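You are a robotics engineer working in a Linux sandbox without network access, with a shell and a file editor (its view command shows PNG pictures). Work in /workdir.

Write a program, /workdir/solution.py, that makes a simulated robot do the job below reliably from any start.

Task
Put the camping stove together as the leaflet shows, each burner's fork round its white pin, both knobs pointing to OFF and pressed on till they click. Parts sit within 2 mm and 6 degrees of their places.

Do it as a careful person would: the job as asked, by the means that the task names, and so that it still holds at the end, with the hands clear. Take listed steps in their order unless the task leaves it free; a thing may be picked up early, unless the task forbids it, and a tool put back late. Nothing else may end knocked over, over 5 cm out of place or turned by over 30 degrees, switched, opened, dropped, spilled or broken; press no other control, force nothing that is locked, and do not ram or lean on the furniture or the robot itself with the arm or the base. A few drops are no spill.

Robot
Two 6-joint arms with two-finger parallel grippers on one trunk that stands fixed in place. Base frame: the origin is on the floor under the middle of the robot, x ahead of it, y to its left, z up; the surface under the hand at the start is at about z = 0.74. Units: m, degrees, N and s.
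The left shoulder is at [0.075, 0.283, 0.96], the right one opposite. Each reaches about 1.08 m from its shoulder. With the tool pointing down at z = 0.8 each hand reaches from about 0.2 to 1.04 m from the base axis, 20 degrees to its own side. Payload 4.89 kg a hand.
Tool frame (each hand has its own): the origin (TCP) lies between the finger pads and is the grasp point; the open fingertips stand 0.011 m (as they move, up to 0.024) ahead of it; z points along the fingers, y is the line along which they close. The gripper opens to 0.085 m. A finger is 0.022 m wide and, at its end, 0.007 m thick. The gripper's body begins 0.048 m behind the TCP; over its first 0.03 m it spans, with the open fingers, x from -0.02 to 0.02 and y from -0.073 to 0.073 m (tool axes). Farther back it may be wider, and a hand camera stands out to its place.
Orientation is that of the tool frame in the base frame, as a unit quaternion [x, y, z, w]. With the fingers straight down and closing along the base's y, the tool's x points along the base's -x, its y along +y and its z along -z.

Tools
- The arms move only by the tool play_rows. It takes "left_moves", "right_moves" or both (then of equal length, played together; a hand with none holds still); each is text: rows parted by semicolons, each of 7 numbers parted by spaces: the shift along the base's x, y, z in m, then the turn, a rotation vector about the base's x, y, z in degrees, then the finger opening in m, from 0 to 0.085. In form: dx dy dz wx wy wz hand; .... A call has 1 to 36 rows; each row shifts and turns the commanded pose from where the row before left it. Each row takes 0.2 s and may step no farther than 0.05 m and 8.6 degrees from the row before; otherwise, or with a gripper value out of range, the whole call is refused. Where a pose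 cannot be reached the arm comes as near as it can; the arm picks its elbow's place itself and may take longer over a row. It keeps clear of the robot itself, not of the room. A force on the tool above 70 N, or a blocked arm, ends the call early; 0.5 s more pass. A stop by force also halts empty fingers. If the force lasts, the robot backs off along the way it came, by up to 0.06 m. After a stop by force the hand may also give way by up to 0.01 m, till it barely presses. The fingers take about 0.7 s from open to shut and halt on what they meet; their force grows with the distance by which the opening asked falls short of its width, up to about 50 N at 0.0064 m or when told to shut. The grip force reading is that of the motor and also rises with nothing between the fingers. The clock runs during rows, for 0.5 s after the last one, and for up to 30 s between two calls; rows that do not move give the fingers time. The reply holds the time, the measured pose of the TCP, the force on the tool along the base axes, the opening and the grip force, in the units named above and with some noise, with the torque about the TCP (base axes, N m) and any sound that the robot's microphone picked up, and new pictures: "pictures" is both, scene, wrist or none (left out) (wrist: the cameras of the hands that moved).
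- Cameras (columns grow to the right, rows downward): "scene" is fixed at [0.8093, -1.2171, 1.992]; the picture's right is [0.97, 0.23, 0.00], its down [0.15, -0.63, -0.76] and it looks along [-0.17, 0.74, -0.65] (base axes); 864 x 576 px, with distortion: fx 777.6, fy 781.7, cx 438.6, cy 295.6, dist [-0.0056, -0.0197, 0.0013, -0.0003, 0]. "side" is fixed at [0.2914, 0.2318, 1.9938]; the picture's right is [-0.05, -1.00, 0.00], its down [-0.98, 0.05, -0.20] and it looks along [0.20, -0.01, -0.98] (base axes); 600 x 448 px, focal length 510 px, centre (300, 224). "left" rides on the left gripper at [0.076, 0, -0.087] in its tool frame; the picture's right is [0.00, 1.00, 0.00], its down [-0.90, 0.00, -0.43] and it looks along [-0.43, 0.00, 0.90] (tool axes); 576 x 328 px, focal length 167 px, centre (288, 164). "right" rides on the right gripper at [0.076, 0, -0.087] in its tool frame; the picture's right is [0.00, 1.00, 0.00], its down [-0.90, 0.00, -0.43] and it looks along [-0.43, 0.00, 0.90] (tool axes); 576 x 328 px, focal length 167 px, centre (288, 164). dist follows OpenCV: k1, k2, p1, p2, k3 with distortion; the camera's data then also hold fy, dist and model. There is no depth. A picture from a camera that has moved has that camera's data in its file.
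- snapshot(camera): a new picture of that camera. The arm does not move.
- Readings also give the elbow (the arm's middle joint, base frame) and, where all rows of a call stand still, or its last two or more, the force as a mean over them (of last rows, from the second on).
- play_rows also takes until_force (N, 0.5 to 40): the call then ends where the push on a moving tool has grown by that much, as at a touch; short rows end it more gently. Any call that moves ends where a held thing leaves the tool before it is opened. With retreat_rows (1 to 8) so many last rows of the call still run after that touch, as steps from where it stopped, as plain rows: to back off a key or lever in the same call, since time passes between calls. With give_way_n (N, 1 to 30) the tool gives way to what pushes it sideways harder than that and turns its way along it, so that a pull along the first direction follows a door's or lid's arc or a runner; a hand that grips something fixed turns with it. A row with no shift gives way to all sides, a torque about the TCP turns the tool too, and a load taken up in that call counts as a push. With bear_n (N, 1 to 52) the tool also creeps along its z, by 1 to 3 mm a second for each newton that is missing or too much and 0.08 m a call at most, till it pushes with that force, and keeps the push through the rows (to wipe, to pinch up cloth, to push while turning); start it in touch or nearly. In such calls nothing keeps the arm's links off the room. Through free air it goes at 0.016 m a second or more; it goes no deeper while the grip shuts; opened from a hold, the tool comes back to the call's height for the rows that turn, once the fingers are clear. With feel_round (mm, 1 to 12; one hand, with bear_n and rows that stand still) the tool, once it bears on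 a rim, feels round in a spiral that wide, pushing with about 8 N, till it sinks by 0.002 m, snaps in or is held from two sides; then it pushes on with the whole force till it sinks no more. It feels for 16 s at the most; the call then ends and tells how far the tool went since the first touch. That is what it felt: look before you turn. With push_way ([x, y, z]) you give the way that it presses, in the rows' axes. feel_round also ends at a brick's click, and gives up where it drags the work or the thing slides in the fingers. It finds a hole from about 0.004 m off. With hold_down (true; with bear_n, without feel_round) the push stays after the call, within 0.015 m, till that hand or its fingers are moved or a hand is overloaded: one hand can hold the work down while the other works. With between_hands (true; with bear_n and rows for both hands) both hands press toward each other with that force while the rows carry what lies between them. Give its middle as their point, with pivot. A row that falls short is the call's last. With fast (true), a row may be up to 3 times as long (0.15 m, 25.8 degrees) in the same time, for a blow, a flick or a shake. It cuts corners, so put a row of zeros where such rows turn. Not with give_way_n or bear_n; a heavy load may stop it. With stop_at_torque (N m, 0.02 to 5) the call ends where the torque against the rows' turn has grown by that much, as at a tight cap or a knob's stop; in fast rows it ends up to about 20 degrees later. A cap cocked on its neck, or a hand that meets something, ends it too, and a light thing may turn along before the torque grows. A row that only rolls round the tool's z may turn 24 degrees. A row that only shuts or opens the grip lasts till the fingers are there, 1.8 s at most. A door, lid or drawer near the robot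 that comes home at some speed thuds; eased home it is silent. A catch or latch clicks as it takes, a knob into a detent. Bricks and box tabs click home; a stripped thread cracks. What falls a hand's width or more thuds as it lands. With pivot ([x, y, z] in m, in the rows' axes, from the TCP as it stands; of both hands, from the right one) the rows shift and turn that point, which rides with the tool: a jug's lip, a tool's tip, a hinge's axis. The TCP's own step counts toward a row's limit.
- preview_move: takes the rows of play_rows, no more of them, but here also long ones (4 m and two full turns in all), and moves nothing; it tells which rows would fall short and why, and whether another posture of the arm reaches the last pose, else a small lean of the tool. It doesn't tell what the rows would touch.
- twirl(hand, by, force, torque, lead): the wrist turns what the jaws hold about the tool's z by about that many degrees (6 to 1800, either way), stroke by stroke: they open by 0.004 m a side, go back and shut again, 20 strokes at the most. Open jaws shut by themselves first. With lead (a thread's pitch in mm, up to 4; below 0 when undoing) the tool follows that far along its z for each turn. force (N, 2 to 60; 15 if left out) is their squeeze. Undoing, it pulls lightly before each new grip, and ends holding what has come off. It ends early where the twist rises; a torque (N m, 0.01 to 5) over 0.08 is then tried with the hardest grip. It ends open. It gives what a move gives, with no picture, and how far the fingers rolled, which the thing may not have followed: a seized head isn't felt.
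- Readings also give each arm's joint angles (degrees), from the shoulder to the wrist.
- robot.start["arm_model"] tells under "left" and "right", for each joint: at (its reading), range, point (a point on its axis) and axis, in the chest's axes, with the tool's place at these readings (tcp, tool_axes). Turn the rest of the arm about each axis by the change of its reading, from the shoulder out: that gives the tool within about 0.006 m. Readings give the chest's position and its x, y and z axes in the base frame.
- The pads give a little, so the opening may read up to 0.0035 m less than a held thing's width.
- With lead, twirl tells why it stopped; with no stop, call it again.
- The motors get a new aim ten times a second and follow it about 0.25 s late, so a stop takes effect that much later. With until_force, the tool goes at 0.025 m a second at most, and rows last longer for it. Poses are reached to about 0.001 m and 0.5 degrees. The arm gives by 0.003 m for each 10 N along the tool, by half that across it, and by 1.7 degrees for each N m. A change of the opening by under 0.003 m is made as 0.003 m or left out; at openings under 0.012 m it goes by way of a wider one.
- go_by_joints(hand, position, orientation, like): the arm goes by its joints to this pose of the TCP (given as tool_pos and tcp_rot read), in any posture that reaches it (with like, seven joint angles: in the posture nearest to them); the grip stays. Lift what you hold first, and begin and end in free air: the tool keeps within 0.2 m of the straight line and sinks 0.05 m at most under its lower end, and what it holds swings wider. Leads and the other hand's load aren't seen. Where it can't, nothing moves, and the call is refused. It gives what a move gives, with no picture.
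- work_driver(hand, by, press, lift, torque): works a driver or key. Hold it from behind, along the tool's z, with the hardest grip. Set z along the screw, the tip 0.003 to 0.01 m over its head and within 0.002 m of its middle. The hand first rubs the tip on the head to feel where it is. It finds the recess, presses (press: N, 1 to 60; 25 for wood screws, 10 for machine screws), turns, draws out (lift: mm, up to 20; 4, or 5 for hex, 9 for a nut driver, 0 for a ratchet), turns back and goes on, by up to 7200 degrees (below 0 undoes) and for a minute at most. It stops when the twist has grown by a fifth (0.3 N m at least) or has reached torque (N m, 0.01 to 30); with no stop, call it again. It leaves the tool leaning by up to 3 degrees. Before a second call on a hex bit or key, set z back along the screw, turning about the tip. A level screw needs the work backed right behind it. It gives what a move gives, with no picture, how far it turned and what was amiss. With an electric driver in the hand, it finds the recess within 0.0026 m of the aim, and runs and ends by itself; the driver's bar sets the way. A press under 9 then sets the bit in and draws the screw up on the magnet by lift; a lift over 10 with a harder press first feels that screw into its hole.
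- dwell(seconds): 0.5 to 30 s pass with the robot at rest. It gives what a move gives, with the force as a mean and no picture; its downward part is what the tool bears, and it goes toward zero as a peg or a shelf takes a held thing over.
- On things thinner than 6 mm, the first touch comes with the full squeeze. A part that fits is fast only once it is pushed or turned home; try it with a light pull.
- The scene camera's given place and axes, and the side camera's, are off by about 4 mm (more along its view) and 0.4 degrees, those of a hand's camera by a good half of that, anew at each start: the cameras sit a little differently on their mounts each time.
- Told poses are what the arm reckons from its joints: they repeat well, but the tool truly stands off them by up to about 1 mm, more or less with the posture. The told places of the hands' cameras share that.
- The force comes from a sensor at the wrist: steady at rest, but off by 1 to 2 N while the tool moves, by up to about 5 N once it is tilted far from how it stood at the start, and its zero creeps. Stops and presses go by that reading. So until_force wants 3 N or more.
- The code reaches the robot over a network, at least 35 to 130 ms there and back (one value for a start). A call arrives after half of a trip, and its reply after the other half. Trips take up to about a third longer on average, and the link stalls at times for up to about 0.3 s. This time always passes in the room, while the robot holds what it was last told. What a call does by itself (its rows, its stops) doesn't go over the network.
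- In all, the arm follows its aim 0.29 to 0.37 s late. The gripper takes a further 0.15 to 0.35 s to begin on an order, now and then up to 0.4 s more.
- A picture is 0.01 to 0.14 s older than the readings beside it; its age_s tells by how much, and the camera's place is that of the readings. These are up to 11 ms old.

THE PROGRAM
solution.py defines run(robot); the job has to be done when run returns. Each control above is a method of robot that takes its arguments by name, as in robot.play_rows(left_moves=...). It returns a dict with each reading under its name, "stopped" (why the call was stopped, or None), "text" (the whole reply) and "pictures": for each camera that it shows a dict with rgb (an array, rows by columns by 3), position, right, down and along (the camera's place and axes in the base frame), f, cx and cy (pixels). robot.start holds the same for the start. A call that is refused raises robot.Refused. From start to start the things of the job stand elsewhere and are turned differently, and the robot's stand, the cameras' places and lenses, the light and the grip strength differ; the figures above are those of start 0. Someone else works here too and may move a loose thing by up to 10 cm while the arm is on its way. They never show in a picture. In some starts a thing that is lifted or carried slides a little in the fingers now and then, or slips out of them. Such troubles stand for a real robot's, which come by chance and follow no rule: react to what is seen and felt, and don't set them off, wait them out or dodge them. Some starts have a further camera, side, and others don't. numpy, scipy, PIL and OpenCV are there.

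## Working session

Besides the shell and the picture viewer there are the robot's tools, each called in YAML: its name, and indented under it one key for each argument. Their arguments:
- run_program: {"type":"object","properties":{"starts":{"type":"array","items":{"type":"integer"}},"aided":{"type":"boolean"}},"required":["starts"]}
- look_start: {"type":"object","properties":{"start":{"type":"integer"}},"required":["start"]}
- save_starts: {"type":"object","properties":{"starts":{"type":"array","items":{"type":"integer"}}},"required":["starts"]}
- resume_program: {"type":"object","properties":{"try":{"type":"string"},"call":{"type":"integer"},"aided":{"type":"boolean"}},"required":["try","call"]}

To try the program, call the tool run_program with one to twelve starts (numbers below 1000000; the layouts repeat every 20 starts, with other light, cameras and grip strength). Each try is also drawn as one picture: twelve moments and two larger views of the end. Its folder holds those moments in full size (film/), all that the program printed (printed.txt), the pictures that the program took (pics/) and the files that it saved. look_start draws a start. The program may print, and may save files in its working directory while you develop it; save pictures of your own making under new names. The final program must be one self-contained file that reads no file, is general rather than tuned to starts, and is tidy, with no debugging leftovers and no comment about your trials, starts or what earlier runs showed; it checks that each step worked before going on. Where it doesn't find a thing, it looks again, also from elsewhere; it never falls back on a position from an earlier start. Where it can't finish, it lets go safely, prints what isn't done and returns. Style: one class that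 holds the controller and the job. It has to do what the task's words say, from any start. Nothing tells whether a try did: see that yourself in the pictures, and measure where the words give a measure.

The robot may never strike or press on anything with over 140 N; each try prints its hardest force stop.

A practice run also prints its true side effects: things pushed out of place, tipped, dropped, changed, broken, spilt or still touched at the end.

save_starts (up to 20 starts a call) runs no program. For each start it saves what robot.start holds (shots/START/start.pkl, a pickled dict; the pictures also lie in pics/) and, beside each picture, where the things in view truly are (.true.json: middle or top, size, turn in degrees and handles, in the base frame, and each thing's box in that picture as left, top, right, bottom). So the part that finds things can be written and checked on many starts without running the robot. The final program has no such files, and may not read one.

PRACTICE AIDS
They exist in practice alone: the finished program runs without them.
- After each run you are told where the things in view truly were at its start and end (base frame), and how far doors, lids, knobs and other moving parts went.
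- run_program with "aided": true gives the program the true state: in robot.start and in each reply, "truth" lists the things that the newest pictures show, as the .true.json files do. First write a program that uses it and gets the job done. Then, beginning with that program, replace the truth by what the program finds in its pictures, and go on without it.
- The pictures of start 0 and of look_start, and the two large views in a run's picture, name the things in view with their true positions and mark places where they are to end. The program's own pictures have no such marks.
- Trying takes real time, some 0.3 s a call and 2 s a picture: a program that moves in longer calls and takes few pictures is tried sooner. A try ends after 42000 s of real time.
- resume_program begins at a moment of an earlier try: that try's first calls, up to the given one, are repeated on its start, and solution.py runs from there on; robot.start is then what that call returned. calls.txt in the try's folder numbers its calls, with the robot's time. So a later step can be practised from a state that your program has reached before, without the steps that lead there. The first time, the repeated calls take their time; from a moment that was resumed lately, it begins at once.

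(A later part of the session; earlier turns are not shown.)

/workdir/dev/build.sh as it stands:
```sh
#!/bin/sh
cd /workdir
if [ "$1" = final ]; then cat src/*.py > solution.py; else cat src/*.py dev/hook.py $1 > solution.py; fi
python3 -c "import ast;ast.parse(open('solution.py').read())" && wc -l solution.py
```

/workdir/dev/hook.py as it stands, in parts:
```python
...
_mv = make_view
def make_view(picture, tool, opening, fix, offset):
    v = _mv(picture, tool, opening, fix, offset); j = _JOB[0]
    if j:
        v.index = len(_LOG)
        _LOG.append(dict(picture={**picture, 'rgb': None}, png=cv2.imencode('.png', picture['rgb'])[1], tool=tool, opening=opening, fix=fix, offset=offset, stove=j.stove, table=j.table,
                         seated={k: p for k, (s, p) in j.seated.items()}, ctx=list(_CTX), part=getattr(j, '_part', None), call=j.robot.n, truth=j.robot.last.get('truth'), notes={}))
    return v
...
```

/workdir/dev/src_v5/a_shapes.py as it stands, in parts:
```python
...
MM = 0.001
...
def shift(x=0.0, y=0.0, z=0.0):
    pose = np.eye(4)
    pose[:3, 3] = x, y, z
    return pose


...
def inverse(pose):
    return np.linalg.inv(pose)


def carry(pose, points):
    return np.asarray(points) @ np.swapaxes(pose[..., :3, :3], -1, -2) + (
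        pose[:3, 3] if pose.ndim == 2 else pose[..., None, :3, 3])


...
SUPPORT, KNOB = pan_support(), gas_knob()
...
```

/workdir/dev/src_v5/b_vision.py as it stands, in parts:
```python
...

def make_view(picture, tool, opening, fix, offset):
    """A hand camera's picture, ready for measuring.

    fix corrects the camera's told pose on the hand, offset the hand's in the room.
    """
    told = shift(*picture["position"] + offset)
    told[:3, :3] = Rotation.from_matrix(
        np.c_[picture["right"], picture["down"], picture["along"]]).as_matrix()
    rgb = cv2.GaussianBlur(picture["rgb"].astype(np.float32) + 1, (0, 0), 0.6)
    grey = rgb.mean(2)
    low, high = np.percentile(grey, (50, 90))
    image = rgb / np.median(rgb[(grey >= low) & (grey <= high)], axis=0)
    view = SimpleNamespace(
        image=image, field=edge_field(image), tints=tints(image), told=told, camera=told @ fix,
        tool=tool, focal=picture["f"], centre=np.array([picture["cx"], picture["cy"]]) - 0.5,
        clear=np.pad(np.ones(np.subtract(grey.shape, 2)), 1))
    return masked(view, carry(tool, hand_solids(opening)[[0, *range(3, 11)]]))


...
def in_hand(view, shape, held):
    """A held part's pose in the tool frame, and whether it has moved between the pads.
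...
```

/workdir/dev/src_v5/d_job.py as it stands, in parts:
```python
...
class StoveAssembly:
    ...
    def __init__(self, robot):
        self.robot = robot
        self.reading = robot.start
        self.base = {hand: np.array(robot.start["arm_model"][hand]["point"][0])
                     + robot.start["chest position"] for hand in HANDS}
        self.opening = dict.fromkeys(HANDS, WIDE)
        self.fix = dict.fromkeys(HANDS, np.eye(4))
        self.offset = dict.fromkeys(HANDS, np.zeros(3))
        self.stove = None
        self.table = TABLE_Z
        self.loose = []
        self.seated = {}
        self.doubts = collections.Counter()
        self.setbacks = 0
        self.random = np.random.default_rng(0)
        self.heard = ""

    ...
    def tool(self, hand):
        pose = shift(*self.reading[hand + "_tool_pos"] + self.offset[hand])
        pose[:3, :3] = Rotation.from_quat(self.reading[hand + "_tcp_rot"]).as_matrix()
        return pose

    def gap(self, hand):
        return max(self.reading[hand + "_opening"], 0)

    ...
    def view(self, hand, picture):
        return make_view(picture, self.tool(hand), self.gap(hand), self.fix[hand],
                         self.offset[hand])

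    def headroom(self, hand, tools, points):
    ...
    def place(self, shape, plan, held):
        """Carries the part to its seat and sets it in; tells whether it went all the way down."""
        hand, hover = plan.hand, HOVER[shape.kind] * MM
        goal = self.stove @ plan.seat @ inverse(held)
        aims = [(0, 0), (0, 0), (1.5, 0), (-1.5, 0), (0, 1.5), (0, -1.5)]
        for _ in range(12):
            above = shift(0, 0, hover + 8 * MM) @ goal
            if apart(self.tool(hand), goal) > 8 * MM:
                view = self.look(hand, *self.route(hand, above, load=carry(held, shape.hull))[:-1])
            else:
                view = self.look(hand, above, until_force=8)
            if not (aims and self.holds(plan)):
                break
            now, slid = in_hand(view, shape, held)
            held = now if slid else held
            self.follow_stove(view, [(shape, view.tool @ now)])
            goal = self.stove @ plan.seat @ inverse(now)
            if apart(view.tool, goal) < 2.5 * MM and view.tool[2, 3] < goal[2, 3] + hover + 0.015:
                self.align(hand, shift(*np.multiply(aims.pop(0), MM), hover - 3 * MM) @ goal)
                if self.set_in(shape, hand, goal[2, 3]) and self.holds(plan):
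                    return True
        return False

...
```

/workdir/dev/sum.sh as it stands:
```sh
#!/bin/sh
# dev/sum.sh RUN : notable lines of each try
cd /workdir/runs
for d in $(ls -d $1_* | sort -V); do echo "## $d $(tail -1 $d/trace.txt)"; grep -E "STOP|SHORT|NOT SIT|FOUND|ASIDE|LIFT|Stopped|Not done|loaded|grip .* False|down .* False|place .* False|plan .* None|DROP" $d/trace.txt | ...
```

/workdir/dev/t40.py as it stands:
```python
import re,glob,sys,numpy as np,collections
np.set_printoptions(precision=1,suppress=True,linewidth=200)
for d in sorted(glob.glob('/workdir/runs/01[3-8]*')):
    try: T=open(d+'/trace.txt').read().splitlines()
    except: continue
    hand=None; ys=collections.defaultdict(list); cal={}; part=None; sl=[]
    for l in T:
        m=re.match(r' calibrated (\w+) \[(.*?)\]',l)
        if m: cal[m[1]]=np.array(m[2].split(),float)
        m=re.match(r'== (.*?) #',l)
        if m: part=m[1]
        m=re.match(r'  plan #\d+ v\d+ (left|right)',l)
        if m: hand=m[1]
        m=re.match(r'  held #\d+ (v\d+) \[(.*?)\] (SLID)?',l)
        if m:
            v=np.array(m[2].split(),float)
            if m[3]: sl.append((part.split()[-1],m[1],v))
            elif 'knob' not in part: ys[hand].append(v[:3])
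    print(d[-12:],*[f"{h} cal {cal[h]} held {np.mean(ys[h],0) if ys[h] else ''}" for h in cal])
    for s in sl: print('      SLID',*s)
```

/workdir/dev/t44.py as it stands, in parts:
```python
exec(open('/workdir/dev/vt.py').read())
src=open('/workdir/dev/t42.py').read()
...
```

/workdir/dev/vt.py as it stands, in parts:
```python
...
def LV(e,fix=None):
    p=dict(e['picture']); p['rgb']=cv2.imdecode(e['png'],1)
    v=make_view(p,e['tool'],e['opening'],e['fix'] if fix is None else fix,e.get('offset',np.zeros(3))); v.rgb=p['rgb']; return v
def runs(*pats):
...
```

```bash
cd /workdir; python3 - <<'E'
import re
def sub(f,a,b):
    s=open(f).read(); assert s.count(a)==1,(f,a,s.count(a)); open(f,'w').write(s.replace(a,b))
sub('src/b_vision.py','''def make_view(picture, tool, opening, fix, offset):
    """A hand camera's picture, ready for measuring.

    fix corrects the camera's told pose on the hand, offset the hand's in the room.
    """
    told = shift(*picture["position"] + offset)
''','''def make_view(picture, tool, opening, mount, fix):
    """A hand camera's picture, ready for measuring.

    mount is the camera's told place in the tool frame; fix corrects its pose there.
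    """
    told = shift(*carry(tool, mount))
''')
sub('src/d_job.py','''        return make_view(picture, self.tool(hand), self.gap(hand), self.fix[hand],
                         self.offset[hand])
''','''        tool = self.tool(hand)
        mount = self.mount.setdefault(hand, carry(inverse(tool), picture["position"]))
        return make_view(picture, tool, self.gap(hand), mount, self.fix[hand])
''')
sub('src/d_job.py','''        self.fix = dict''','''        self.mount = {}
        self.fix = dict''')
sub('src/d_job.py','''            now, slid = in_hand(view, shape, held)
''','''            now, slid = in_hand(view, shape, held)
            if shape is KNOB and np.linalg.norm(now[:3, 3] - held[:3, 3]) > 3 * MM:
                break
''')
sub('dev/hook.py','''def make_view(picture, tool, opening, fix, offset):
    v = _mv(picture, tool, opening, fix, offset)''','''def make_view(picture, tool, opening, mount, fix):
    v = _mv(picture, tool, opening, mount, fix)''')
sub('dev/hook.py','offset=offset,','mount=mount,')
sub('dev/vt.py','''make_view(p,e['tool'],e['opening'],e['fix'] if fix is None else fix,e.get('offset',np.zeros(3)))''','''make_view(p,e['tool'],e['opening'],e['mount'] if 'mount' in e else carry(inverse(e['tool']),p['position']+e.get('offset',np.zeros(3))),e['fix'] if fix is None else fix)''')
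E
grep -n "def carry" -A6 src/a_shapes.py; sed -n 45,75p dev/hook.py
```

```text
60:def carry(pose, points):
61-    return np.asarray(points) @ np.swapaxes(pose[..., :3, :3], -1, -2) + (
62-        pose[:3, 3] if pose.ndim == 2 else pose[..., None, :3, 3])
63-
64-
65-def yaw_of(pose):
66-    return np.arctan2(pose[..., 1, 0] - pose[..., 0, 1], pose[..., 0, 0] + pose[..., 1, 1]) / DEG
        finally: _CTX.pop()
        if after: after(r, *a, **k)
        return r
    if owner: setattr(owner, name, g)
    else: globals()[name] = g
_JOB = [None]
_mv = make_view
def make_view(picture, tool, opening, mount, fix):
    v = _mv(picture, tool, opening, mount, fix); j = _JOB[0]
    if j:
        v.index = len(_LOG)
        _LOG.append(dict(picture={**picture, 'rgb': None}, png=cv2.imencode('.png', picture['rgb'])[1], tool=tool, opening=opening, fix=fix, mount=mount, stove=j.stove, table=j.table,
                         seated={k: p for k, (s, p) in j.seated.items()}, ctx=list(_CTX), part=getattr(j, '_part', None), call=j.robot.n, truth=j.robot.last.get('truth'), notes={}))
    return v
_S = StoveAssembly
def _n(j): return '#%d v%d' % (j.robot.n, len(_LOG) - 1)
def _begin(j, name, *a, **k): j._part = name; print('==', name, _n(j), 't=%.0f' % j.reading['time'])
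_wrap(_S, 'install', before=_begin)
def _moved(r, j, hand, *goals, **k):
    if r and goals and 'until_force' not in k and np.linalg.norm(j.tool(hand)[:3, 3] - goals[-1][:3, 3]) > 0.003:
        print('   SHORT', _n(j), hand, _p(j.tool(hand) @ POINT_DOWN), _p(goals[-1] @ POINT_DOWN), [l for l in j.reading['text'].split('\n') if 'short' in l])
_wrap(_S, 'move', _moved)
_wrap(_S, 'close_in', lambda r, j, v, p: print('  stove', _n(j), _p(r.pose), 'm%.2f s%.2f' % (r.match, r.share)))
_wrap(_S, 'calibrate', lambda r, j, h: print(' calibrated', h, _d(j.fix[h]), j.offset[h] * 1000, _p(j.stove)))
_wrap(_S, 'follow_stove', lambda r, j, *a, **k: print('  follow', _n(j), _p(j.stove)))
def _scan(r, j, v, c, span):
    _LOG[v.index]['notes']['scan'] = (c, span)
    print('  scan', _n(j), '; '.join('%s %.2f (%.0f %.0f y%.0f)' % (_NAME[id(s.shape)].replace('burner ', '').replace('large ', 'L').replace('small ', 'S').replace(' ring', '').replace('pan ', '').replace('gas ', ''), s.score, *s.pose[:2, 3] * 1000, yaw_of(s.pose)) for s in j.loose if abs(s.pose[:2, 3] - c[:2]).max() < span))
_wrap(_S, 'scan', _scan)
_wrap(_S, 'plan', lambda r, j, seen, *a, **k: print('  plan', _n(j), r and '%s cost %.1f take %s put %s w%.0f rest %.0f' % (r.hand, r.cost, _p(r.take @ POINT_DOWN), _p(j.stove @ r.seat @ r.grasp.tool @ POINT_DOWN), r.grasp.width * 1000, tilt_of(r.seat))))
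def _mu(r, v, shape, pose, **k):
```

```bash
cd /workdir; grep -E "grip .* False" -B4 -A5 runs/018_start54/trace.txt runs/018_start55/trace.txt runs/018_start57/trace.txt runs/018_start61/trace.txt | cut -d/ -f2- | cut -c1-190
```

```text
018_start54/trace.txt-  scan #190 v70 knob 0.59 (692 -271 y57)
018_start54/trace.txt-  plan #191 v70 right cost 0.5 take (691.9 -271.3 780.2 y56.9 t0.0) put (536.7 155.8 852.0 y0.0 t0.0) w9 rest 0
018_start54/trace.txt-  scan #192 v71 knob 0.61 (692 -271 y58)
018_start54/trace.txt-  close #193 v72 (695.4 -281.9 739.2 y-61.0 t0.0) score 0.00 
018_start54/trace.txt:  grip #193 v72 False gap 22.0
018_start54/trace.txt-== right gas knob #193 v72 t=494
018_start54/trace.txt-  plan #194 v72 right cost 1.6 take (691.8 -271.5 780.2 y58.4 t0.0) put (536.7 155.8 852.0 y0.0 t0.0) w9 rest 0
018_start54/trace.txt-  scan #195 v73 knob 0.64 (617 -257 y45)
018_start54/trace.txt-  plan #196 v73 right cost 2.0 take (617.4 -257.3 780.3 y45.5 t0.0) put (536.7 155.8 852.0 y0.0 t0.0) w9 rest 0
018_start54/trace.txt-  scan #197 v74 knob 0.59 (617 -257 y41)
--
018_start55/trace.txt-== small drip ring #36 v21 t=139
018_start55/trace.txt-  plan #37 v21 left cost 6.1 take (325.2 653.7 767.3 y-15.0 t21.0) put (490.1 105.2 837.7 y-0.1 t21.0) w4 rest 0
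018_start55/trace.txt-  scan #38 v22 knob 0.66 (442 678 y-27); Lbase 0.66 (358 404 y78); Sdrip 0.62 (311 599 y0)
018_start55/trace.txt-  close #39 v23 (298.1 610.1 738.5 y0.0 t0.0) score 0.07 
018_start55/trace.txt:  grip #39 v23 False gap 14.3
018_start55/trace.txt-== small drip ring #39 v23 t=149
018_start55/trace.txt-  plan #40 v23 left cost 6.4 take (310.6 655.5 767.1 y-0.0 t21.0) put (475.4 103.3 837.7 y14.9 t21.0) w4 rest 0
018_start55/trace.txt-  scan #41 v24 knob 0.66 (442 678 y-27); Lbase 0.66 (358 404 y78); Sdrip 0.63 (284 510 y0)
018_start55/trace.txt-  plan #42 v24 left cost 6.6 take (332.5 537.9 767.3 y-60.0 t21.0) put (504.7 103.3 837.7 y-15.1 t21.0) w4 rest 0
018_start55/trace.txt-  scan #43 v25 Sflame 0.82 (265 358 y-0); knob 0.66 (442 678 y-27); Lbase 0.66 (358 404 y78); Sdrip 0.50 (283 511 y-0)
--
018_start57/trace.txt-== large drip ring #18 v16 t=91
018_start57/trace.txt-  plan #20 v16 left cost 6.0 take (463.6 -116.7 767.3 y0.0 t21.0) put (638.6 313.9 837.4 y0.2 t21.0) w4 rest 0
018_start57/trace.txt-  scan #21 v17 Lflame 0.78 (456 11 y-0); support 0.77 (658 -191 y60); Ldrip 0.72 (464 -180 y-0); knob 0.59 (581 -334 y-87); Sbase 0.55 (485 -371 y40)
018_start57/trace.txt-  close #22 v18 (475.7 -166.9 738.5 y-0.0 t0.0) score 0.06 
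018_start57/trace.txt:  grip #22 v18 False gap 14.0
018_start57/trace.txt-== large drip ring #22 v18 t=111
018_start57/trace.txt-  plan #23 v18 left cost 6.4 take (432.2 -125.5 767.7 y30.0 t21.0) put (654.8 311.8 837.4 y-14.8 t21.0) w4 rest 0
018_start57/trace.txt-  scan #24 v19 Ldrip 0.78 (483 -127 y-0); Lflame 0.78 (456 11 y-0); support 0.77 (658 -191 y60); knob 0.59 (580 -334 y-94); Sbase 0.55 (485 -371 y40)
018_start57/trace.txt-  plan #25 v19 left cost 6.3 take (466.6 -66.1 767.4 y15.0 t21.0) put (622.4 311.7 837.4 y15.2 t21.0) w4 rest 0
018_start57/trace.txt-  scan #26 v20 support 0.77 (658 -191 y60); Ldrip 0.75 (483 -126 y0); Lflame 0.73 (457 10 y0)
--
018_start61/trace.txt-== large burner base #65 v34 t=250
018_start61/trace.txt-  plan #66 v34 left cost 3.6 take (301.8 309.9 766.5 y-76.5 t20.0) put (544.6 203.3 845.2 y40.1 t20.0) w56 rest 0
018_start61/trace.txt-  scan #67 v35 Sflame 0.77 (355 169 y0); knob 0.76 (476 352 y69); Lbase 0.63 (300 317 y63)
018_start61/trace.txt-  close #68 v36 (305.8 300.8 738.0 y-92.8 t0.0) score 0.10 
018_start61/trace.txt:  grip #68 v36 False gap 68.4
018_start61/trace.txt-== large burner base #68 v36 t=259
018_start61/trace.txt-  plan #69 v36 left cost 4.0 take (301.4 310.6 766.5 y-76.6 t20.0) put (544.6 203.3 845.2 y40.1 t20.0) w56 rest 0
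018_start61/trace.txt-  scan #70 v37 Sflame 0.76 (355 169 y-0); knob 0.76 (476 352 y69); Lbase 0.59 (333 236 y63)
018_start61/trace.txt-  plan #71 v37 left cost 4.0 take (333.3 236.4 764.7 y-97.3 t0.0) put (539.4 198.9 843.3 y20.1 t0.0) w56 rest 0
018_start61/trace.txt-  scan #72 v38 Lflame 0.79 (311 67 y-0); knob 0.76 (476 352 y69); Sflame 0.72 (355 169 y-0); Lbase 0.58 (333 237 y63)
```

```bash
cd /workdir; sh dev/build.sh
```

```text
1671 solution.py
```

run_program:
  starts: [66,67,68,69,70,71,72,73,74,75,76,77]

```text
start 66: the program ran to its end; ended at 544 s after 209 calls; force stops 0; side effects: none; picture: runs/019_start66/film.png
truly, at the start (base frame, m): large drip ring middle [0.332, -0.28, 0.747], turned -64.0 degrees; large burner base middle [0.33, 0.441, 0.751], turned -172.0 degrees; large flame ring middle [0.414, -0.105, 0.746], turned -158.0 degrees; large burner top middle [0.361, 0.189, 0.747], turned -179.0 degrees; pan support middle [0.573, 0.479, 0.766], turned -47.0 degrees; small drip ring middle [0.391, 0.619, 0.747], turned -11.0 degrees; small burner base middle [0.462, -0.23, 0.751], turned 81.0 degrees; small flame ring middle [0.307, 0.266, 0.746], turned -5.0 degrees; small burner top middle [0.36, 0.066, 0.747], turned -127.0 degrees; pan support middle [0.637, -0.168, 0.766], turned -137.0 degrees; gas knob middle [0.593, 0.638, 0.753], turned 33.0 degrees; gas knob middle [0.452, -0.376, 0.753], turned 115.0 degrees; camping stove middle [0.527, 0.15, 0.791], turned -90.0 degrees; leaflet middle [0.836, 0.165, 0.873], turned -92.0 degrees
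truly, at the end (base frame, m): large drip ring middle [0.54, 0.25, 0.817], turned -34.0 degrees; large burner base middle [0.533, 0.25, 0.829], turned -90.0 degrees; large flame ring middle [0.539, 0.25, 0.841], turned 157.0 degrees; large burner top middle [0.54, 0.251, 0.849], turned -179.0 degrees; pan support middle [0.54, 0.251, 0.836], turned -90.0 degrees; small drip ring middle [0.54, 0.05, 0.817], turned -12.0 degrees; small burner base middle [0.534, 0.05, 0.829], turned -91.0 degrees; small flame ring middle [0.539, 0.05, 0.841], turned 10.0 degrees; small burner top middle [0.539, 0.05, 0.849], turned -126.0 degrees; pan support middle [0.54, 0.05, 0.836], turned 91.0 degrees; gas knob middle [0.438, 0.195, 0.825], turned -90.0 degrees; gas knob middle [0.438, 0.105, 0.825], turned -90.0 degrees
The stove is assembled.

start 67: the program ran to its end; ended at 543 s after 213 calls; force stops 0; side effects: none; picture: runs/019_start67/film.png
truly, at the start (base frame, m): large drip ring middle [0.411, -0.181, 0.747], turned -118.0 degrees; large burner base middle [0.374, 0.512, 0.751], turned 148.0 degrees; large flame ring middle [0.386, 0.051, 0.746], turned 14.0 degrees; large burner top middle [0.364, 0.411, 0.747], turned 140.0 degrees; pan support middle [0.667, 0.56, 0.766], turned 87.0 degrees; small drip ring middle [0.389, 0.662, 0.747], turned -179.0 degrees; small burner base middle [0.407, -0.041, 0.751], turned -7.0 degrees; small flame ring middle [0.522, 0.551, 0.746], turned 137.0 degrees; small burner top middle [0.39, 0.155, 0.747], turned -94.0 degrees; pan support middle [0.593, -0.048, 0.766], turned -172.0 degrees; gas knob middle [0.618, 0.688, 0.753], turned -160.0 degrees; gas knob middle [0.613, -0.208, 0.753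], turned -155.0 degrees; camping stove middle [0.577, 0.25, 0.791], turned -90.0 degrees
truly, at the end (base frame, m): large drip ring middle [0.59, 0.35, 0.817], turned -118.0 degrees; large burner base middle [0.583, 0.35, 0.829], turned -90.0 degrees; large flame ring middle [0.59, 0.35, 0.841], turned 15.0 degrees; large burner top middle [0.591, 0.35, 0.849], turned 140.0 degrees; pan support middle [0.59, 0.35, 0.836], turned 90.0 degrees; small drip ring middle [0.59, 0.15, 0.817], turned -180.0 degrees; small burner base middle [0.584, 0.15, 0.829], turned -90.0 degrees; small flame ring middle [0.591, 0.15, 0.841], turned 135.0 degrees; small burner top middle [0.59, 0.15, 0.849], turned -95.0 degrees; pan support middle [0.59, 0.15, 0.836], turned -90.0 degrees; gas knob middle [0.488, 0.295, 0.825], turned -90.0 degrees; gas knob middle [0.488, 0.205, 0.825], turned -90.0 degrees
The stove is assembled.

start 68: the program ran to its end; ended at 573 s after 218 calls; force stops 0; side effects: none; picture: runs/019_start68/film.png
truly, at the start (base frame, m): large drip ring middle [0.5, -0.318, 0.747], turned 95.0 degrees; large burner base middle [0.381, 0.404, 0.751], turned -41.0 degrees; large flame ring middle [0.391, 0.006, 0.746], turned -6.0 degrees; large burner top middle [0.393, 0.171, 0.747], turned -25.0 degrees; pan support middle [0.594, 0.552, 0.766], turned -1.0 degrees; small drip ring middle [0.413, 0.521, 0.747], turned -85.0 degrees; small burner base middle [0.449, -0.123, 0.751], turned 149.0 degrees; small flame ring middle [0.41, 0.293, 0.746], turned 57.0 degrees; small burner top middle [0.407, 0.083, 0.747], turned 29.0 degrees; pan support middle [0.693, -0.162, 0.766], turned -78.0 degrees; gas knob middle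 [0.389, 0.613, 0.753], turned -164.0 degrees; gas knob middle [0.632, -0.327, 0.753], turned -25.0 degrees; camping stove middle [0.577, 0.15, 0.791], turned -90.0 degrees; leaflet middle [0.856, 0.183, 0.873], turned -87.0 degrees
truly, at the end (base frame, m): large drip ring middle [0.59, 0.25, 0.817], turned 80.0 degrees; large burner base middle [0.584, 0.25, 0.829], turned -90.0 degrees; large flame ring middle [0.59, 0.25, 0.841], turned -36.0 degrees; large burner top middle [0.59, 0.25, 0.849], turned -25.0 degrees; pan support middle [0.59, 0.25, 0.836], turned 0.0 degrees; small drip ring middle [0.59, 0.051, 0.817], turned -70.0 degrees; small burner base middle [0.583, 0.05, 0.829], turned -90.0 degrees; small flame ring middle [0.589, 0.049, 0.841], turned 58.0 degrees; small burner top middle [0.589, 0.05, 0.849], turned 29.0 degrees; pan support middle [0.59, 0.05, 0.836], turned 0.0 degrees; gas knob middle [0.488, 0.195, 0.825], turned -90.0 degrees; gas knob middle [0.488, 0.105, 0.825], turned -90.0 degrees
The stove is assembled.

start 69: the program ran to its end; ended at 635 s after 246 calls; force stops 0; side effects: none; picture: runs/019_start69/film.png
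truly, at the start (base frame, m): large drip ring middle [0.367, -0.343, 0.747], turned 139.0 degrees; large burner base middle [0.311, 0.363, 0.751], turned -159.0 degrees; large flame ring middle [0.33, -0.003, 0.746], turned -107.0 degrees; large burner top middle [0.44, 0.38, 0.747], turned 107.0 degrees; pan support middle [0.616, 0.404, 0.766], turned -85.0 degrees; small drip ring middle [0.457, 0.621, 0.747], turned -122.0 degrees; small burner base middle [0.345, -0.145, 0.751], turned -179.0 degrees; small flame ring middle [0.329, 0.262, 0.746], turned 22.0 degrees; small burner top middle [0.331, 0.162, 0.747], turned 135.0 degrees; pan support middle [0.547, -0.212, 0.766], turned -96.0 degrees; gas knob middle [0.358, 0.476, 0.753], turned -12.0 degrees; gas knob middle [0.521, -0.391, 0.753], turned 0.0 degrees; camping stove middle [0.527, 0.1, 0.791], turned -90.0 degrees; leaflet middle [0.796, -0.024, 0.873], turned -98.0 degrees
truly, at the end (base frame, m): large drip ring middle [0.54, 0.199, 0.817], turned 109.0 degrees; large burner base middle [0.533, 0.2, 0.829], turned -89.0 degrees; large flame ring middle [0.539, 0.201, 0.841], turned -106.0 degrees; large burner top middle [0.54, 0.201, 0.849], turned 152.0 degrees; pan support middle [0.539, 0.2, 0.836], turned 0.0 degrees; small drip ring middle [0.54, 0.0, 0.817], turned -123.0 degrees; small burner base middle [0.533, 0.0, 0.829], turned -90.0 degrees; small flame ring middle [0.54, 0.001, 0.841], turned 17.0 degrees; small burner top middle [0.54, 0.001, 0.849], turned 135.0 degrees; pan support middle [0.54, 0.0, 0.836], turned -180.0 degrees; gas knob middle [0.438, 0.145, 0.825], turned -90.0 degrees; gas knob middle [0.438, 0.055, 0.825], turned -90.0 degrees
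The stove is assembled.

start 70: the program ran to its end; ended at 688 s after 245 calls; force stops 0; side effects: none; picture: runs/019_start70/film.png
truly, at the start (base frame, m): large drip ring middle [0.473, -0.263, 0.747], turned 79.0 degrees; large burner base middle [0.404, 0.471, 0.751], turned 158.0 degrees; large flame ring middle [0.439, 0.052, 0.746], turned -73.0 degrees; large burner top middle [0.423, 0.328, 0.747], turned 25.0 degrees; pan support middle [0.668, 0.539, 0.766], turned -101.0 degrees; small drip ring middle [0.491, 0.639, 0.747], turned 34.0 degrees; small burner base middle [0.488, -0.084, 0.751], turned -30.0 degrees; small flame ring middle [0.492, 0.445, 0.746], turned 96.0 degrees; small burner top middle [0.399, -0.097, 0.747], turned 17.0 degrees; pan support middle [0.665, -0.12, 0.766], turned -173.0 degrees; gas knob middle [0.746, 0.741, 0.753], turned 60.0 degrees; gas knob middle [0.749, -0.263, 0.753], turned 178.0 degrees; camping stove middle [0.627, 0.2, 0.791], turned -90.0 degrees
truly, at the end (base frame, m): large drip ring middle [0.641, 0.299, 0.817], turned 80.0 degrees; large burner base middle [0.634, 0.3, 0.829], turned -89.0 degrees; large flame ring middle [0.64, 0.3, 0.841], turned -74.0 degrees; large burner top middle [0.64, 0.3, 0.849], turned 27.0 degrees; pan support middle [0.64, 0.3, 0.836], turned -90.0 degrees; small drip ring middle [0.639, 0.101, 0.817], turned 34.0 degrees; small burner base middle [0.633, 0.1, 0.829], turned -89.0 degrees; small flame ring middle [0.64, 0.1, 0.841], turned 126.0 degrees; small burner top middle [0.64, 0.1, 0.849], turned -157.0 degrees; pan support middle [0.64, 0.1, 0.836], turned -179.0 degrees; gas knob middle [0.538, 0.245, 0.825], turned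 -90.0 degrees; gas knob middle [0.538, 0.155, 0.825], turned -90.0 degrees
The stove is assembled.

start 71: the program ran to its end; ended at 591 s after 218 calls; force stops 0; side effects: none; picture: runs/019_start71/film.png
truly, at the start (base frame, m): large drip ring middle [0.609, -0.324, 0.747], turned -109.0 degrees; large burner base middle [0.606, 0.516, 0.751], turned -95.0 degrees; large flame ring middle [0.604, 0.012, 0.746], turned 170.0 degrees; large burner top middle [0.609, 0.398, 0.747], turned -57.0 degrees; pan support middle [0.885, 0.485, 0.766], turned 64.0 degrees; small drip ring middle [0.647, 0.632, 0.747], turned -172.0 degrees; small burner base middle [0.675, -0.447, 0.751], turned 17.0 degrees; small flame ring middle [0.569, 0.309, 0.746], turned 8.0 degrees; small burner top middle [0.568, 0.13, 0.747], turned -28.0 degrees; pan support middle [0.787, -0.213, 0.766], turned -91.0 degrees; gas knob middle [0.743, 0.494, 0.753], turned -37.0 degrees; gas knob middle [0.898, -0.243, 0.753], turned 20.0 degrees; camping stove middle [0.777, 0.1, 0.791], turned -90.0 degrees
truly, at the end (base frame, m): large drip ring middle [0.79, 0.2, 0.817], turned -110.0 degrees; large burner base middle [0.784, 0.2, 0.829], turned -90.0 degrees; large flame ring middle [0.791, 0.2, 0.841], turned 170.0 degrees; large burner top middle [0.791, 0.2, 0.849], turned -57.0 degrees; pan support middle [0.79, 0.2, 0.836], turned -180.0 degrees; small drip ring middle [0.789, 0.0, 0.817], turned -172.0 degrees; small burner base middle [0.784, 0.0, 0.829], turned -90.0 degrees; small flame ring middle [0.79, 0.0, 0.841], turned 37.0 degrees; small burner top middle [0.789, -0.001, 0.849], turned -28.0 degrees; pan support middle [0.79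, -0.001, 0.836], turned -90.0 degrees; gas knob middle [0.688, 0.145, 0.825], turned -90.0 degrees; gas knob middle [0.688, 0.055, 0.825], turned -90.0 degrees
The stove is assembled.

start 72: the program ran to its end; ended at 587 s after 215 calls; force stops 0; side effects: none; picture: runs/019_start72/film.png
truly, at the start (base frame, m): large drip ring middle [0.325, -0.324, 0.747], turned -68.0 degrees; large burner base middle [0.33, 0.377, 0.751], turned 131.0 degrees; large flame ring middle [0.266, -0.072, 0.746], turned 112.0 degrees; large burner top middle [0.267, 0.166, 0.747], turned -49.0 degrees; pan support middle [0.629, 0.469, 0.766], turned 119.0 degrees; small drip ring middle [0.332, 0.565, 0.747], turned 143.0 degrees; small burner base middle [0.351, -0.152, 0.751], turned 163.0 degrees; small flame ring middle [0.303, 0.272, 0.746], turned 100.0 degrees; small burner top middle [0.247, 0.051, 0.747], turned 85.0 degrees; pan support middle [0.59, -0.288, 0.766], turned 13.0 degrees; gas knob middle [0.43, 0.371, 0.753], turned 174.0 degrees; gas knob middle [0.312, -0.43, 0.753], turned 92.0 degrees; camping stove middle [0.477, 0.1, 0.791], turned -90.0 degrees; leaflet middle [0.758, 0.12, 0.873], turned -93.0 degrees
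truly, at the end (base frame, m): large drip ring middle [0.49, 0.201, 0.817], turned -98.0 degrees; large burner base middle [0.483, 0.2, 0.829], turned -89.0 degrees; large flame ring middle [0.489, 0.2, 0.841], turned 112.0 degrees; large burner top middle [0.489, 0.199, 0.849], turned -49.0 degrees; pan support middle [0.49, 0.201, 0.836], turned 0.0 degrees; small drip ring middle [0.49, 0.0, 0.817], turned 159.0 degrees; small burner base middle [0.483, 0.0, 0.829], turned -90.0 degrees; small flame ring middle [0.489, 0.0, 0.841], turned 115.0 degrees; small burner top middle [0.49, 0.001, 0.849], turned 85.0 degrees; pan support middle [0.49, 0.0, 0.836], turned 0.0 degrees; gas knob middle [0.388, 0.145, 0.825], turned -89.0 degrees; gas knob middle [0.388, 0.055, 0.825], turned -90.0 degrees
The stove is assembled.

start 73: the program ran to its end; ended at 610 s after 238 calls; force stops 0; side effects: none; picture: runs/019_start73/film.png
truly, at the start (base frame, m): large drip ring middle [0.363, -0.24, 0.747], turned 92.0 degrees; large burner base middle [0.453, 0.356, 0.751], turned 91.0 degrees; large flame ring middle [0.289, -0.033, 0.746], turned 63.0 degrees; large burner top middle [0.365, 0.168, 0.747], turned -89.0 degrees; pan support middle [0.608, 0.435, 0.766], turned 164.0 degrees; small drip ring middle [0.409, 0.491, 0.747], turned -4.0 degrees; small burner base middle [0.302, -0.126, 0.751], turned 10.0 degrees; small flame ring middle [0.31, 0.251, 0.746], turned -108.0 degrees; small burner top middle [0.348, 0.077, 0.747], turned 19.0 degrees; pan support middle [0.62, -0.221, 0.766], turned -102.0 degrees; gas knob middle [0.413, 0.611, 0.753], turned 113.0 degrees; gas knob middle [0.568, -0.392, 0.753], turned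 -149.0 degrees; camping stove middle [0.527, 0.1, 0.791], turned -90.0 degrees; leaflet middle [0.834, 0.062, 0.873], turned -94.0 degrees
truly, at the end (base frame, m): large drip ring middle [0.539, 0.2, 0.817], turned 94.0 degrees; large burner base middle [0.534, 0.199, 0.829], turned -90.0 degrees; large flame ring middle [0.54, 0.2, 0.841], turned 63.0 degrees; large burner top middle [0.54, 0.2, 0.849], turned -89.0 degrees; pan support middle [0.539, 0.2, 0.836], turned 180.0 degrees; small drip ring middle [0.541, -0.001, 0.817], turned 9.0 degrees; small burner base middle [0.534, 0.0, 0.829], turned -91.0 degrees; small flame ring middle [0.539, 0.001, 0.841], turned -107.0 degrees; small burner top middle [0.54, 0.0, 0.849], turned 19.0 degrees; pan support middle [0.541, 0.0, 0.836], turned -90.0 degrees; gas knob middle [0.438, 0.145, 0.825], turned -90.0 degrees; gas knob middle [0.438, 0.055, 0.825], turned -90.0 degrees
The stove is assembled.

start 74: the program ran to its end; ended at 543 s after 211 calls; force stops 0; side effects: none; picture: runs/019_start74/film.png
truly, at the start (base frame, m): large drip ring middle [0.444, -0.251, 0.747], turned 173.0 degrees; large burner base middle [0.585, 0.459, 0.751], turned -89.0 degrees; large flame ring middle [0.436, 0.047, 0.746], turned -55.0 degrees; large burner top middle [0.443, 0.305, 0.747], turned -76.0 degrees; pan support middle [0.707, 0.642, 0.766], turned -93.0 degrees; small drip ring middle [0.437, 0.652, 0.747], turned -103.0 degrees; small burner base middle [0.563, -0.133, 0.751], turned 89.0 degrees; small flame ring middle [0.477, 0.54, 0.746], turned -8.0 degrees; small burner top middle [0.434, 0.135, 0.747], turned -166.0 degrees; pan support middle [0.82,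 -0.097, 0.766], turned -83.0 degrees; gas knob middle [0.578, 0.601, 0.753], turned -2.0 degrees; gas knob middle [0.69, -0.271, 0.753], turned -40.0 degrees; camping stove middle [0.627, 0.2, 0.791], turned -90.0 degrees; leaflet middle [0.894, 0.305, 0.873], turned -95.0 degrees
truly, at the end (base frame, m): large drip ring middle [0.639, 0.3, 0.817], turned 173.0 degrees; large burner base middle [0.634, 0.3, 0.829], turned -90.0 degrees; large flame ring middle [0.64, 0.3, 0.841], turned -54.0 degrees; large burner top middle [0.64, 0.3, 0.849], turned -76.0 degrees; pan support middle [0.64, 0.3, 0.836], turned -90.0 degrees; small drip ring middle [0.641, 0.1, 0.817], turned -103.0 degrees; small burner base middle [0.634, 0.099, 0.829], turned -90.0 degrees; small flame ring middle [0.64, 0.099, 0.841], turned -9.0 degrees; small burner top middle [0.64, 0.1, 0.849], turned -166.0 degrees; pan support middle [0.64, 0.1, 0.836], turned 0.0 degrees; gas knob middle [0.538, 0.245, 0.825], turned -90.0 degrees; gas knob middle [0.538, 0.155, 0.825], turned -90.0 degrees
The stove is assembled.

start 75: the program ran to its end; ended at 633 s after 238 calls; force stops 0; side effects: none; picture: runs/019_start75/film.png
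truly, at the start (base frame, m): large drip ring middle [0.357, -0.327, 0.747], turned -91.0 degrees; large burner base middle [0.36, 0.411, 0.751], turned 168.0 degrees; large flame ring middle [0.309, 0.058, 0.746], turned -154.0 degrees; large burner top middle [0.266, 0.229, 0.747], turned -75.0 degrees; pan support middle [0.566, 0.472, 0.766], turned -4.0 degrees; small drip ring middle [0.31, 0.6, 0.747], turned -58.0 degrees; small burner base middle [0.279, -0.039, 0.751], turned -113.0 degrees; small flame ring middle [0.265, 0.359, 0.746], turned -95.0 degrees; small burner top middle [0.272, 0.148, 0.747], turned 77.0 degrees; pan support middle [0.545, -0.195, 0.766], turned 124.0 degrees; gas knob middle [0.442, 0.679, 0.753], turned -119.0 degrees; gas knob middle [0.588, -0.395, 0.753], turned -121.0 degrees; leaflet middle [0.777, 0.096, 0.873], turned -95.0 degrees; camping stove middle [0.477, 0.15, 0.791], turned -90.0 degrees
truly, at the end (base frame, m): large drip ring middle [0.49, 0.25, 0.817], turned -75.0 degrees; large burner base middle [0.483, 0.25, 0.829], turned -89.0 degrees; large flame ring middle [0.489, 0.25, 0.841], turned -154.0 degrees; large burner top middle [0.489, 0.25, 0.849], turned -45.0 degrees; pan support middle [0.49, 0.25, 0.836], turned 0.0 degrees; small drip ring middle [0.489, 0.049, 0.817], turned -47.0 degrees; small burner base middle [0.484, 0.05, 0.829], turned -89.0 degrees; small flame ring middle [0.489, 0.05, 0.841], turned -68.0 degrees; small burner top middle [0.489, 0.05, 0.849], turned 77.0 degrees; pan support middle [0.49, 0.05, 0.836], turned 90.0 degrees; gas knob middle [0.388, 0.195, 0.825], turned -90.0 degrees; gas knob middle [0.388, 0.105, 0.825], turned -90.0 degrees
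The stove is assembled.

start 76: the program ran to its end; ended at 807 s after 268 calls; force stops 0; side effects: none; picture: runs/019_start76/film.png
truly, at the start (base frame, m): large drip ring middle [0.303, -0.241, 0.747], turned -128.0 degrees; large burner base middle [0.432, 0.422, 0.751], turned -88.0 degrees; large flame ring middle [0.351, 0.031, 0.746], turned -108.0 degrees; large burner top middle [0.364, 0.208, 0.747], turned -87.0 degrees; pan support middle [0.612, 0.443, 0.766], turned -93.0 degrees; small drip ring middle [0.432, 0.609, 0.747], turned 86.0 degrees; small burner base middle [0.431, -0.139, 0.751], turned -174.0 degrees; small flame ring middle [0.322, 0.346, 0.746], turned -162.0 degrees; small burner top middle [0.304, 0.13, 0.747], turned 32.0 degrees; pan support middle [0.607, -0.24, 0.766], turned -137.0 degrees; gas knob middle [0.669, 0.628, 0.753], turned 121.0 degrees; gas knob middle [0.426, -0.365, 0.753], turned 63.0 degrees; camping stove middle [0.527, 0.15, 0.791], turned -90.0 degrees; leaflet middle [0.844, 0.073, 0.873], turned -90.0 degrees
truly, at the end (base frame, m): large drip ring middle [0.54, 0.25, 0.817], turned -143.0 degrees; large burner base middle [0.534, 0.25, 0.829], turned -89.0 degrees; large flame ring middle [0.54, 0.251, 0.841], turned -105.0 degrees; large burner top middle [0.54, 0.25, 0.849], turned -87.0 degrees; pan support middle [0.54, 0.25, 0.836], turned 180.0 degrees; small drip ring middle [0.54, 0.05, 0.817], turned 26.0 degrees; small burner base middle [0.534, 0.05, 0.829], turned -90.0 degrees; small flame ring middle [0.54, 0.05, 0.841], turned -146.0 degrees; small burner top middle [0.54, 0.051, 0.849], turned 32.0 degrees; pan support middle [0.54, 0.05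, 0.836], turned 180.0 degrees; gas knob middle [0.438, 0.195, 0.825], turned -90.0 degrees; gas knob middle [0.438, 0.105, 0.825], turned -90.0 degrees
The stove is assembled.

start 77: the program ran to its end; ended at 545 s after 209 calls; force stops 0; side effects: none; picture: runs/019_start77/film.png
truly, at the start (base frame, m): large drip ring middle [0.464, -0.181, 0.747], turned 144.0 degrees; large burner base middle [0.441, 0.396, 0.751], turned 32.0 degrees; large flame ring middle [0.457, 0.009, 0.746], turned 82.0 degrees; large burner top middle [0.415, 0.216, 0.747], turned 176.0 degrees; pan support middle [0.62, 0.455, 0.766], turned -106.0 degrees; small drip ring middle [0.447, 0.566, 0.747], turned -85.0 degrees; small burner base middle [0.49, -0.368, 0.751], turned 130.0 degrees; small flame ring middle [0.426, 0.295, 0.746], turned -114.0 degrees; small burner top middle [0.443, 0.141, 0.747], turned -174.0 degrees; pan support middle [0.659, -0.192, 0.766], turned -75.0 degrees; gas knob middle [0.548, 0.686, 0.753], turned 33.0 degrees; gas knob middle [0.579, -0.334, 0.753], turned -179.0 degrees; camping stove middle [0.627, 0.15, 0.791], turned -90.0 degrees; leaflet middle [0.939, 0.226, 0.873], turned -88.0 degrees
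truly, at the end (base frame, m): large drip ring middle [0.639, 0.25, 0.817], turned 144.0 degrees; large burner base middle [0.634, 0.251, 0.829], turned -91.0 degrees; large flame ring middle [0.639, 0.25, 0.841], turned 82.0 degrees; large burner top middle [0.64, 0.25, 0.849], turned -169.0 degrees; pan support middle [0.64, 0.25, 0.836], turned -90.0 degrees; small drip ring middle [0.641, 0.05, 0.817], turned -85.0 degrees; small burner base middle [0.634, 0.05, 0.829], turned -90.0 degrees; small flame ring middle [0.639, 0.05, 0.841], turned -145.0 degrees; small burner top middle [0.64, 0.05, 0.849], turned -175.0 degrees; pan support middle [0.641, 0.051, 0.836], turned -90.0 degrees; gas knob middle [0.538, 0.195, 0.825], turned -90.0 degrees; gas knob middle [0.538, 0.105, 0.825], turned -90.0 degrees
The stove is assembled.
```

```bash
cd /workdir; cp -r src dev/src_v6; sh dev/sum.sh 019 170 40 | grep -v SHORT; sed -i "s/01\[3-8\]\*/019*/" dev/t40.py; python3 dev/t40.py
```

```text
## 019_start66 calls 209 pictures 78 time 544.3 real 645 cpu 50
## 019_start67 calls 213 pictures 81 time 542.5 real 696 cpu 51
  down #58 v30 False 10.0 [-0.7, -0.3, -1.0]
  down #89 v40 False 5.3 [-0.9, 0.5, 0.8]
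  down #196 v73 False 10.3 [2.4, 1.5, -1.4]
## 019_start68 calls 218 pictures 81 time 573.4 real 663 cpu 53
  grip #74 v34 False gap 56.1
## 019_start69 calls 246 pictures 95 time 635.3 real 731 cpu 67
  down #64 v30 False 2.3 [1.7, -0.8, -0.2]
  down #68 v31 False 2.4 [1.2, -0.5, 0.5]
  down #73 v32 False 11.7 [0.2, -0.1, -0.5]
  grip #84 v36 False gap 56.3
   #110 STOP stopped in row 6 (left hand): the held thing left the tool
  place #111 v45 False gap 0.0 (356.8 23.3 886.8 y-0.0 t0.2)
  FOUND #120 v51 large flame ring (325.7 -14.1 740.0 y137.5 t0.0) score 0.77 stands rel [-213.5 -113.5  -71.1] 
## 019_start70 calls 245 pictures 99 time 688.4 real 779 cpu 98
   #123 STOP stopped in row 5 (left hand): the held thing left the tool
  place #124 v51 False gap 27.6 (414.5 -84.5 889.5 y0.2 t0.2)
  FOUND #134 v57 small burner top (415.5 -42.4 754.7 y117.2 t179.1) score 0.80  rel [-225.1 -240.8  -55.3] 
  ASIDE #134 v57 small burner top
  FOUND #151 v64 small burner top (439.7 -25.3 739.8 y-84.9 t0.0) score 0.94 stands rel [-200.9 -223.8  -70.3] 
## 019_start71 calls 218 pictures 81 time 590.6 real 668 cpu 53
  grip #95 v42 False gap 54.4
## 019_start72 calls 215 pictures 79 time 586.8 real 678 cpu 50
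## 019_start73 calls 238 pictures 83 time 609.6 real 704 cpu 51
  down #34 v20 False 2.5 [0.2, 0.3, 0.8]
  down #38 v21 False 2.1 [0.4, -0.1, 0.4]
  down #44 v22 False 2.0 [0.6, -0.3, 0.5]
  down #64 v28 False 4.1 [0.0, 0.5, 0.3]
  down #68 v29 False 2.9 [0.1, -0.3, 0.2]
## 019_start74 calls 211 pictures 80 time 543.1 real 638 cpu 51
## 019_start75 calls 238 pictures 98 time 633.4 real 768 cpu 95
   #42 STOP stopped in row 2 (left hand): the held thing left the tool
  LIFT failed #42 v23 gap 0.0
  FOUND #49 v29 small drip ring (309.9 599.3 738.6 y0.0 t0.0) score 0.58 stands rel [-179.6  449.6  -71.2] 
   #115 STOP stopped in row 2 (left hand): the held thing left the tool
  LIFT failed #115 v52 gap 24.4
  FOUND #122 v58 small flame ring (264.0 359.3 739.1 y-84.9 t0.0) score 0.74 stands rel [-225.1  209.8  -70.6] 
## 019_start76 calls 268 pictures 114 time 806.7 real 928 cpu 120
   #29 STOP stopped in row 5 (left hand): the held thing left the tool
  place #30 v19 False gap 0.0 (319.4 -178.8 901.6 y-15.2 t20.7)
  FOUND #38 v25 large drip ring (306.7 -236.8 739.0 y0.0 t0.0) score 0.67 stands rel [-234.2 -385.9  -70.6] 
   #60 STOP stopped in row 2 (left hand): the held thing left the tool
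  LIFT failed #60 v32 gap 0.0
  FOUND #67 v38 small drip ring (431.7 606.7 739.2 y0.0 t0.0) score 0.62 stands rel [-107.1  457.5  -71. ] 
  grip #71 v41 False gap 14.1
  place #225 v91 False gap 8.9 (439.3 105.5 898.3 y180.0 t0.1)
  FOUND #234 v97 gas knob (427.4 -365.3 739.7 y154.0 t0.0) score 0.76 stands rel [-114.7 -515.4  -70.6] 
## 019_start77 calls 209 pictures 81 time 545.0 real 637 cpu 54
  grip #50 v28 False gap 67.8
/019_start66 left cal [ 0.3 -0.2 -4.7  0.3  0.1  0. ] held [-0.   0.  -0.1] right cal [-0.1 -0.1  8.4  0.1  0.1 -0. ] held [-0.2 -0.1  0. ]
/019_start67 left cal [-1.4  2.3 -1.9  0.1  0.1  0.1] held [ 0.2 -0.  -0.1] right cal [-2.2  0.4 -0.9  0.2  0.   0.1] held 
      SLID base v29 [ 1.3 -0.   3.5 -0.  -0.2 -2.6]
      SLID base v31 [-0.1  0.  -0.1 -0.  -0.   1. ]
      SLID ring v41 [ 0.3 -0.3  6.2  0.  -0.2 -0. ]
      SLID ring v45 [ 0.4 -0.3  3.2  0.   0.  -0. ]
/019_start68 left cal [-1.8  1.4 -0.6  0.2 -0.  -0.2] held [-0.1  0.3 -0. ] right cal [ 0.5  1.9 -3.7  0.1  0.   0. ] held [-0.1  0.1 -0.1]
/019_start69 left cal [-0.7  2.4 -4.6 -0.   0.5 -0.1] held [ 0.2 -0.1  0. ] right cal [ 0.4 -0.5  0.  -0.1  0.2 -0.1] held [ 0.1  0.  -0.1]
      SLID base v29 [-0.8 -0.5 -0.5  0.9 -0.1 -2.6]
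      SLID base v30 [ 0.7  0.1 -1.4  0.1 -0.2 -0.4]
      SLID knob v86 [ 0.7  0.1  2.8 -0.   0.1  0. ]
/019_start70 left cal [-1.2  1.4 -2.6  0.2  0.1 -0.1] held [-0.1 -0.  -0. ] right cal [-1.9  1.4  5.   0.3 -0.2  0.1] held [0.1 0.1 0.2]
      SLID ring v19 [ 0.3  1.4  2.2 -0.2  0.5 -0.1]
      SLID knob v84 [ 0.5  0.1  2.6  0.   0.  -0. ]
/019_start71 left cal [-1.9 -0.4 -3.   0.1  0.2 -0.2] held [-0.   0.1  0. ] right cal [-0.3 -0.6 -4.5 -0.1  0.2 -0.1] held [-0.1 -0.1 -0. ]
/019_start72 left cal [ 0.2  2.8  3.7  0.2  0.  -0.1] held [-0.4 -0.1 -0.1] right cal [-1.1 -0.5  5.9  0.3 -0.1  0.1] held [ 0.1 -0.4  0. ]
/019_start73 left cal [-0.2  2.6  4.3  0.2  0.2 -0. ] held [0.3 0.4 0. ] right cal [-0.3  1.5 -0.3 -0.1  0.5 -0. ] held [-0.4 -0.3  0.1]
      SLID base v39 [-0.1  0.1 -0.1 -0.3 -0.1  2. ]
      SLID top v56 [-0.3 -0.1  1.2 -0.   0.1 -0. ]
/019_start74 left cal [-1.7 -0.6 -5.3 -0.   0.2 -0. ] held [-0.  -0.1 -0.1] right cal [-0.8 -2.1  3.1  0.2  0.  -0.1] held [-0.1 -0.5  0.2]
/019_start75 left cal [-1.5  0.4  1.2  0.3 -0.  -0.1] held [-0.4  0.2 -0.1] right cal [ 2.5  2.9 -1.   0.   0.   0.3] held [0.2 0.1 0.2]
      SLID base v45 [-0.1  0.3 -0.   0.8 -0.1 -4.6]
/019_start76 left cal [-1.   2.4  0.1  0.2 -0.2 -0.2] held [-0.1 -0.4  0. ] right cal [ 1.  -0.6  1.   0.2  0.  -0.2] held [ 0.  -0.5 -0.1]
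      SLID ring v45 [-0.4 -1.1  2.7 -1.5 -0.6  0.2]
      SLID base v50 [-0.2 -0.  -0.2  0.3 -0.2 -1.7]
      SLID ring v60 [-0.5 -0.2  7.5  0.  -0.2  0. ]
      SLID knob v91 [ 0.5 -0.4  3.3 -0.   0.1 -0. ]
      SLID knob v105 [ 0.9 -0.5  1.8 -0.   0.  -0. ]
/019_start77 left cal [ 0.1 -1.2 -0.5  0.  -0.  -0. ] held [ 0.1  0.2 -0. ] right cal [ 0.8  1.5 -0.1  0.  -0.2 -0.1] held [-0.  -0.1  0.2]
```

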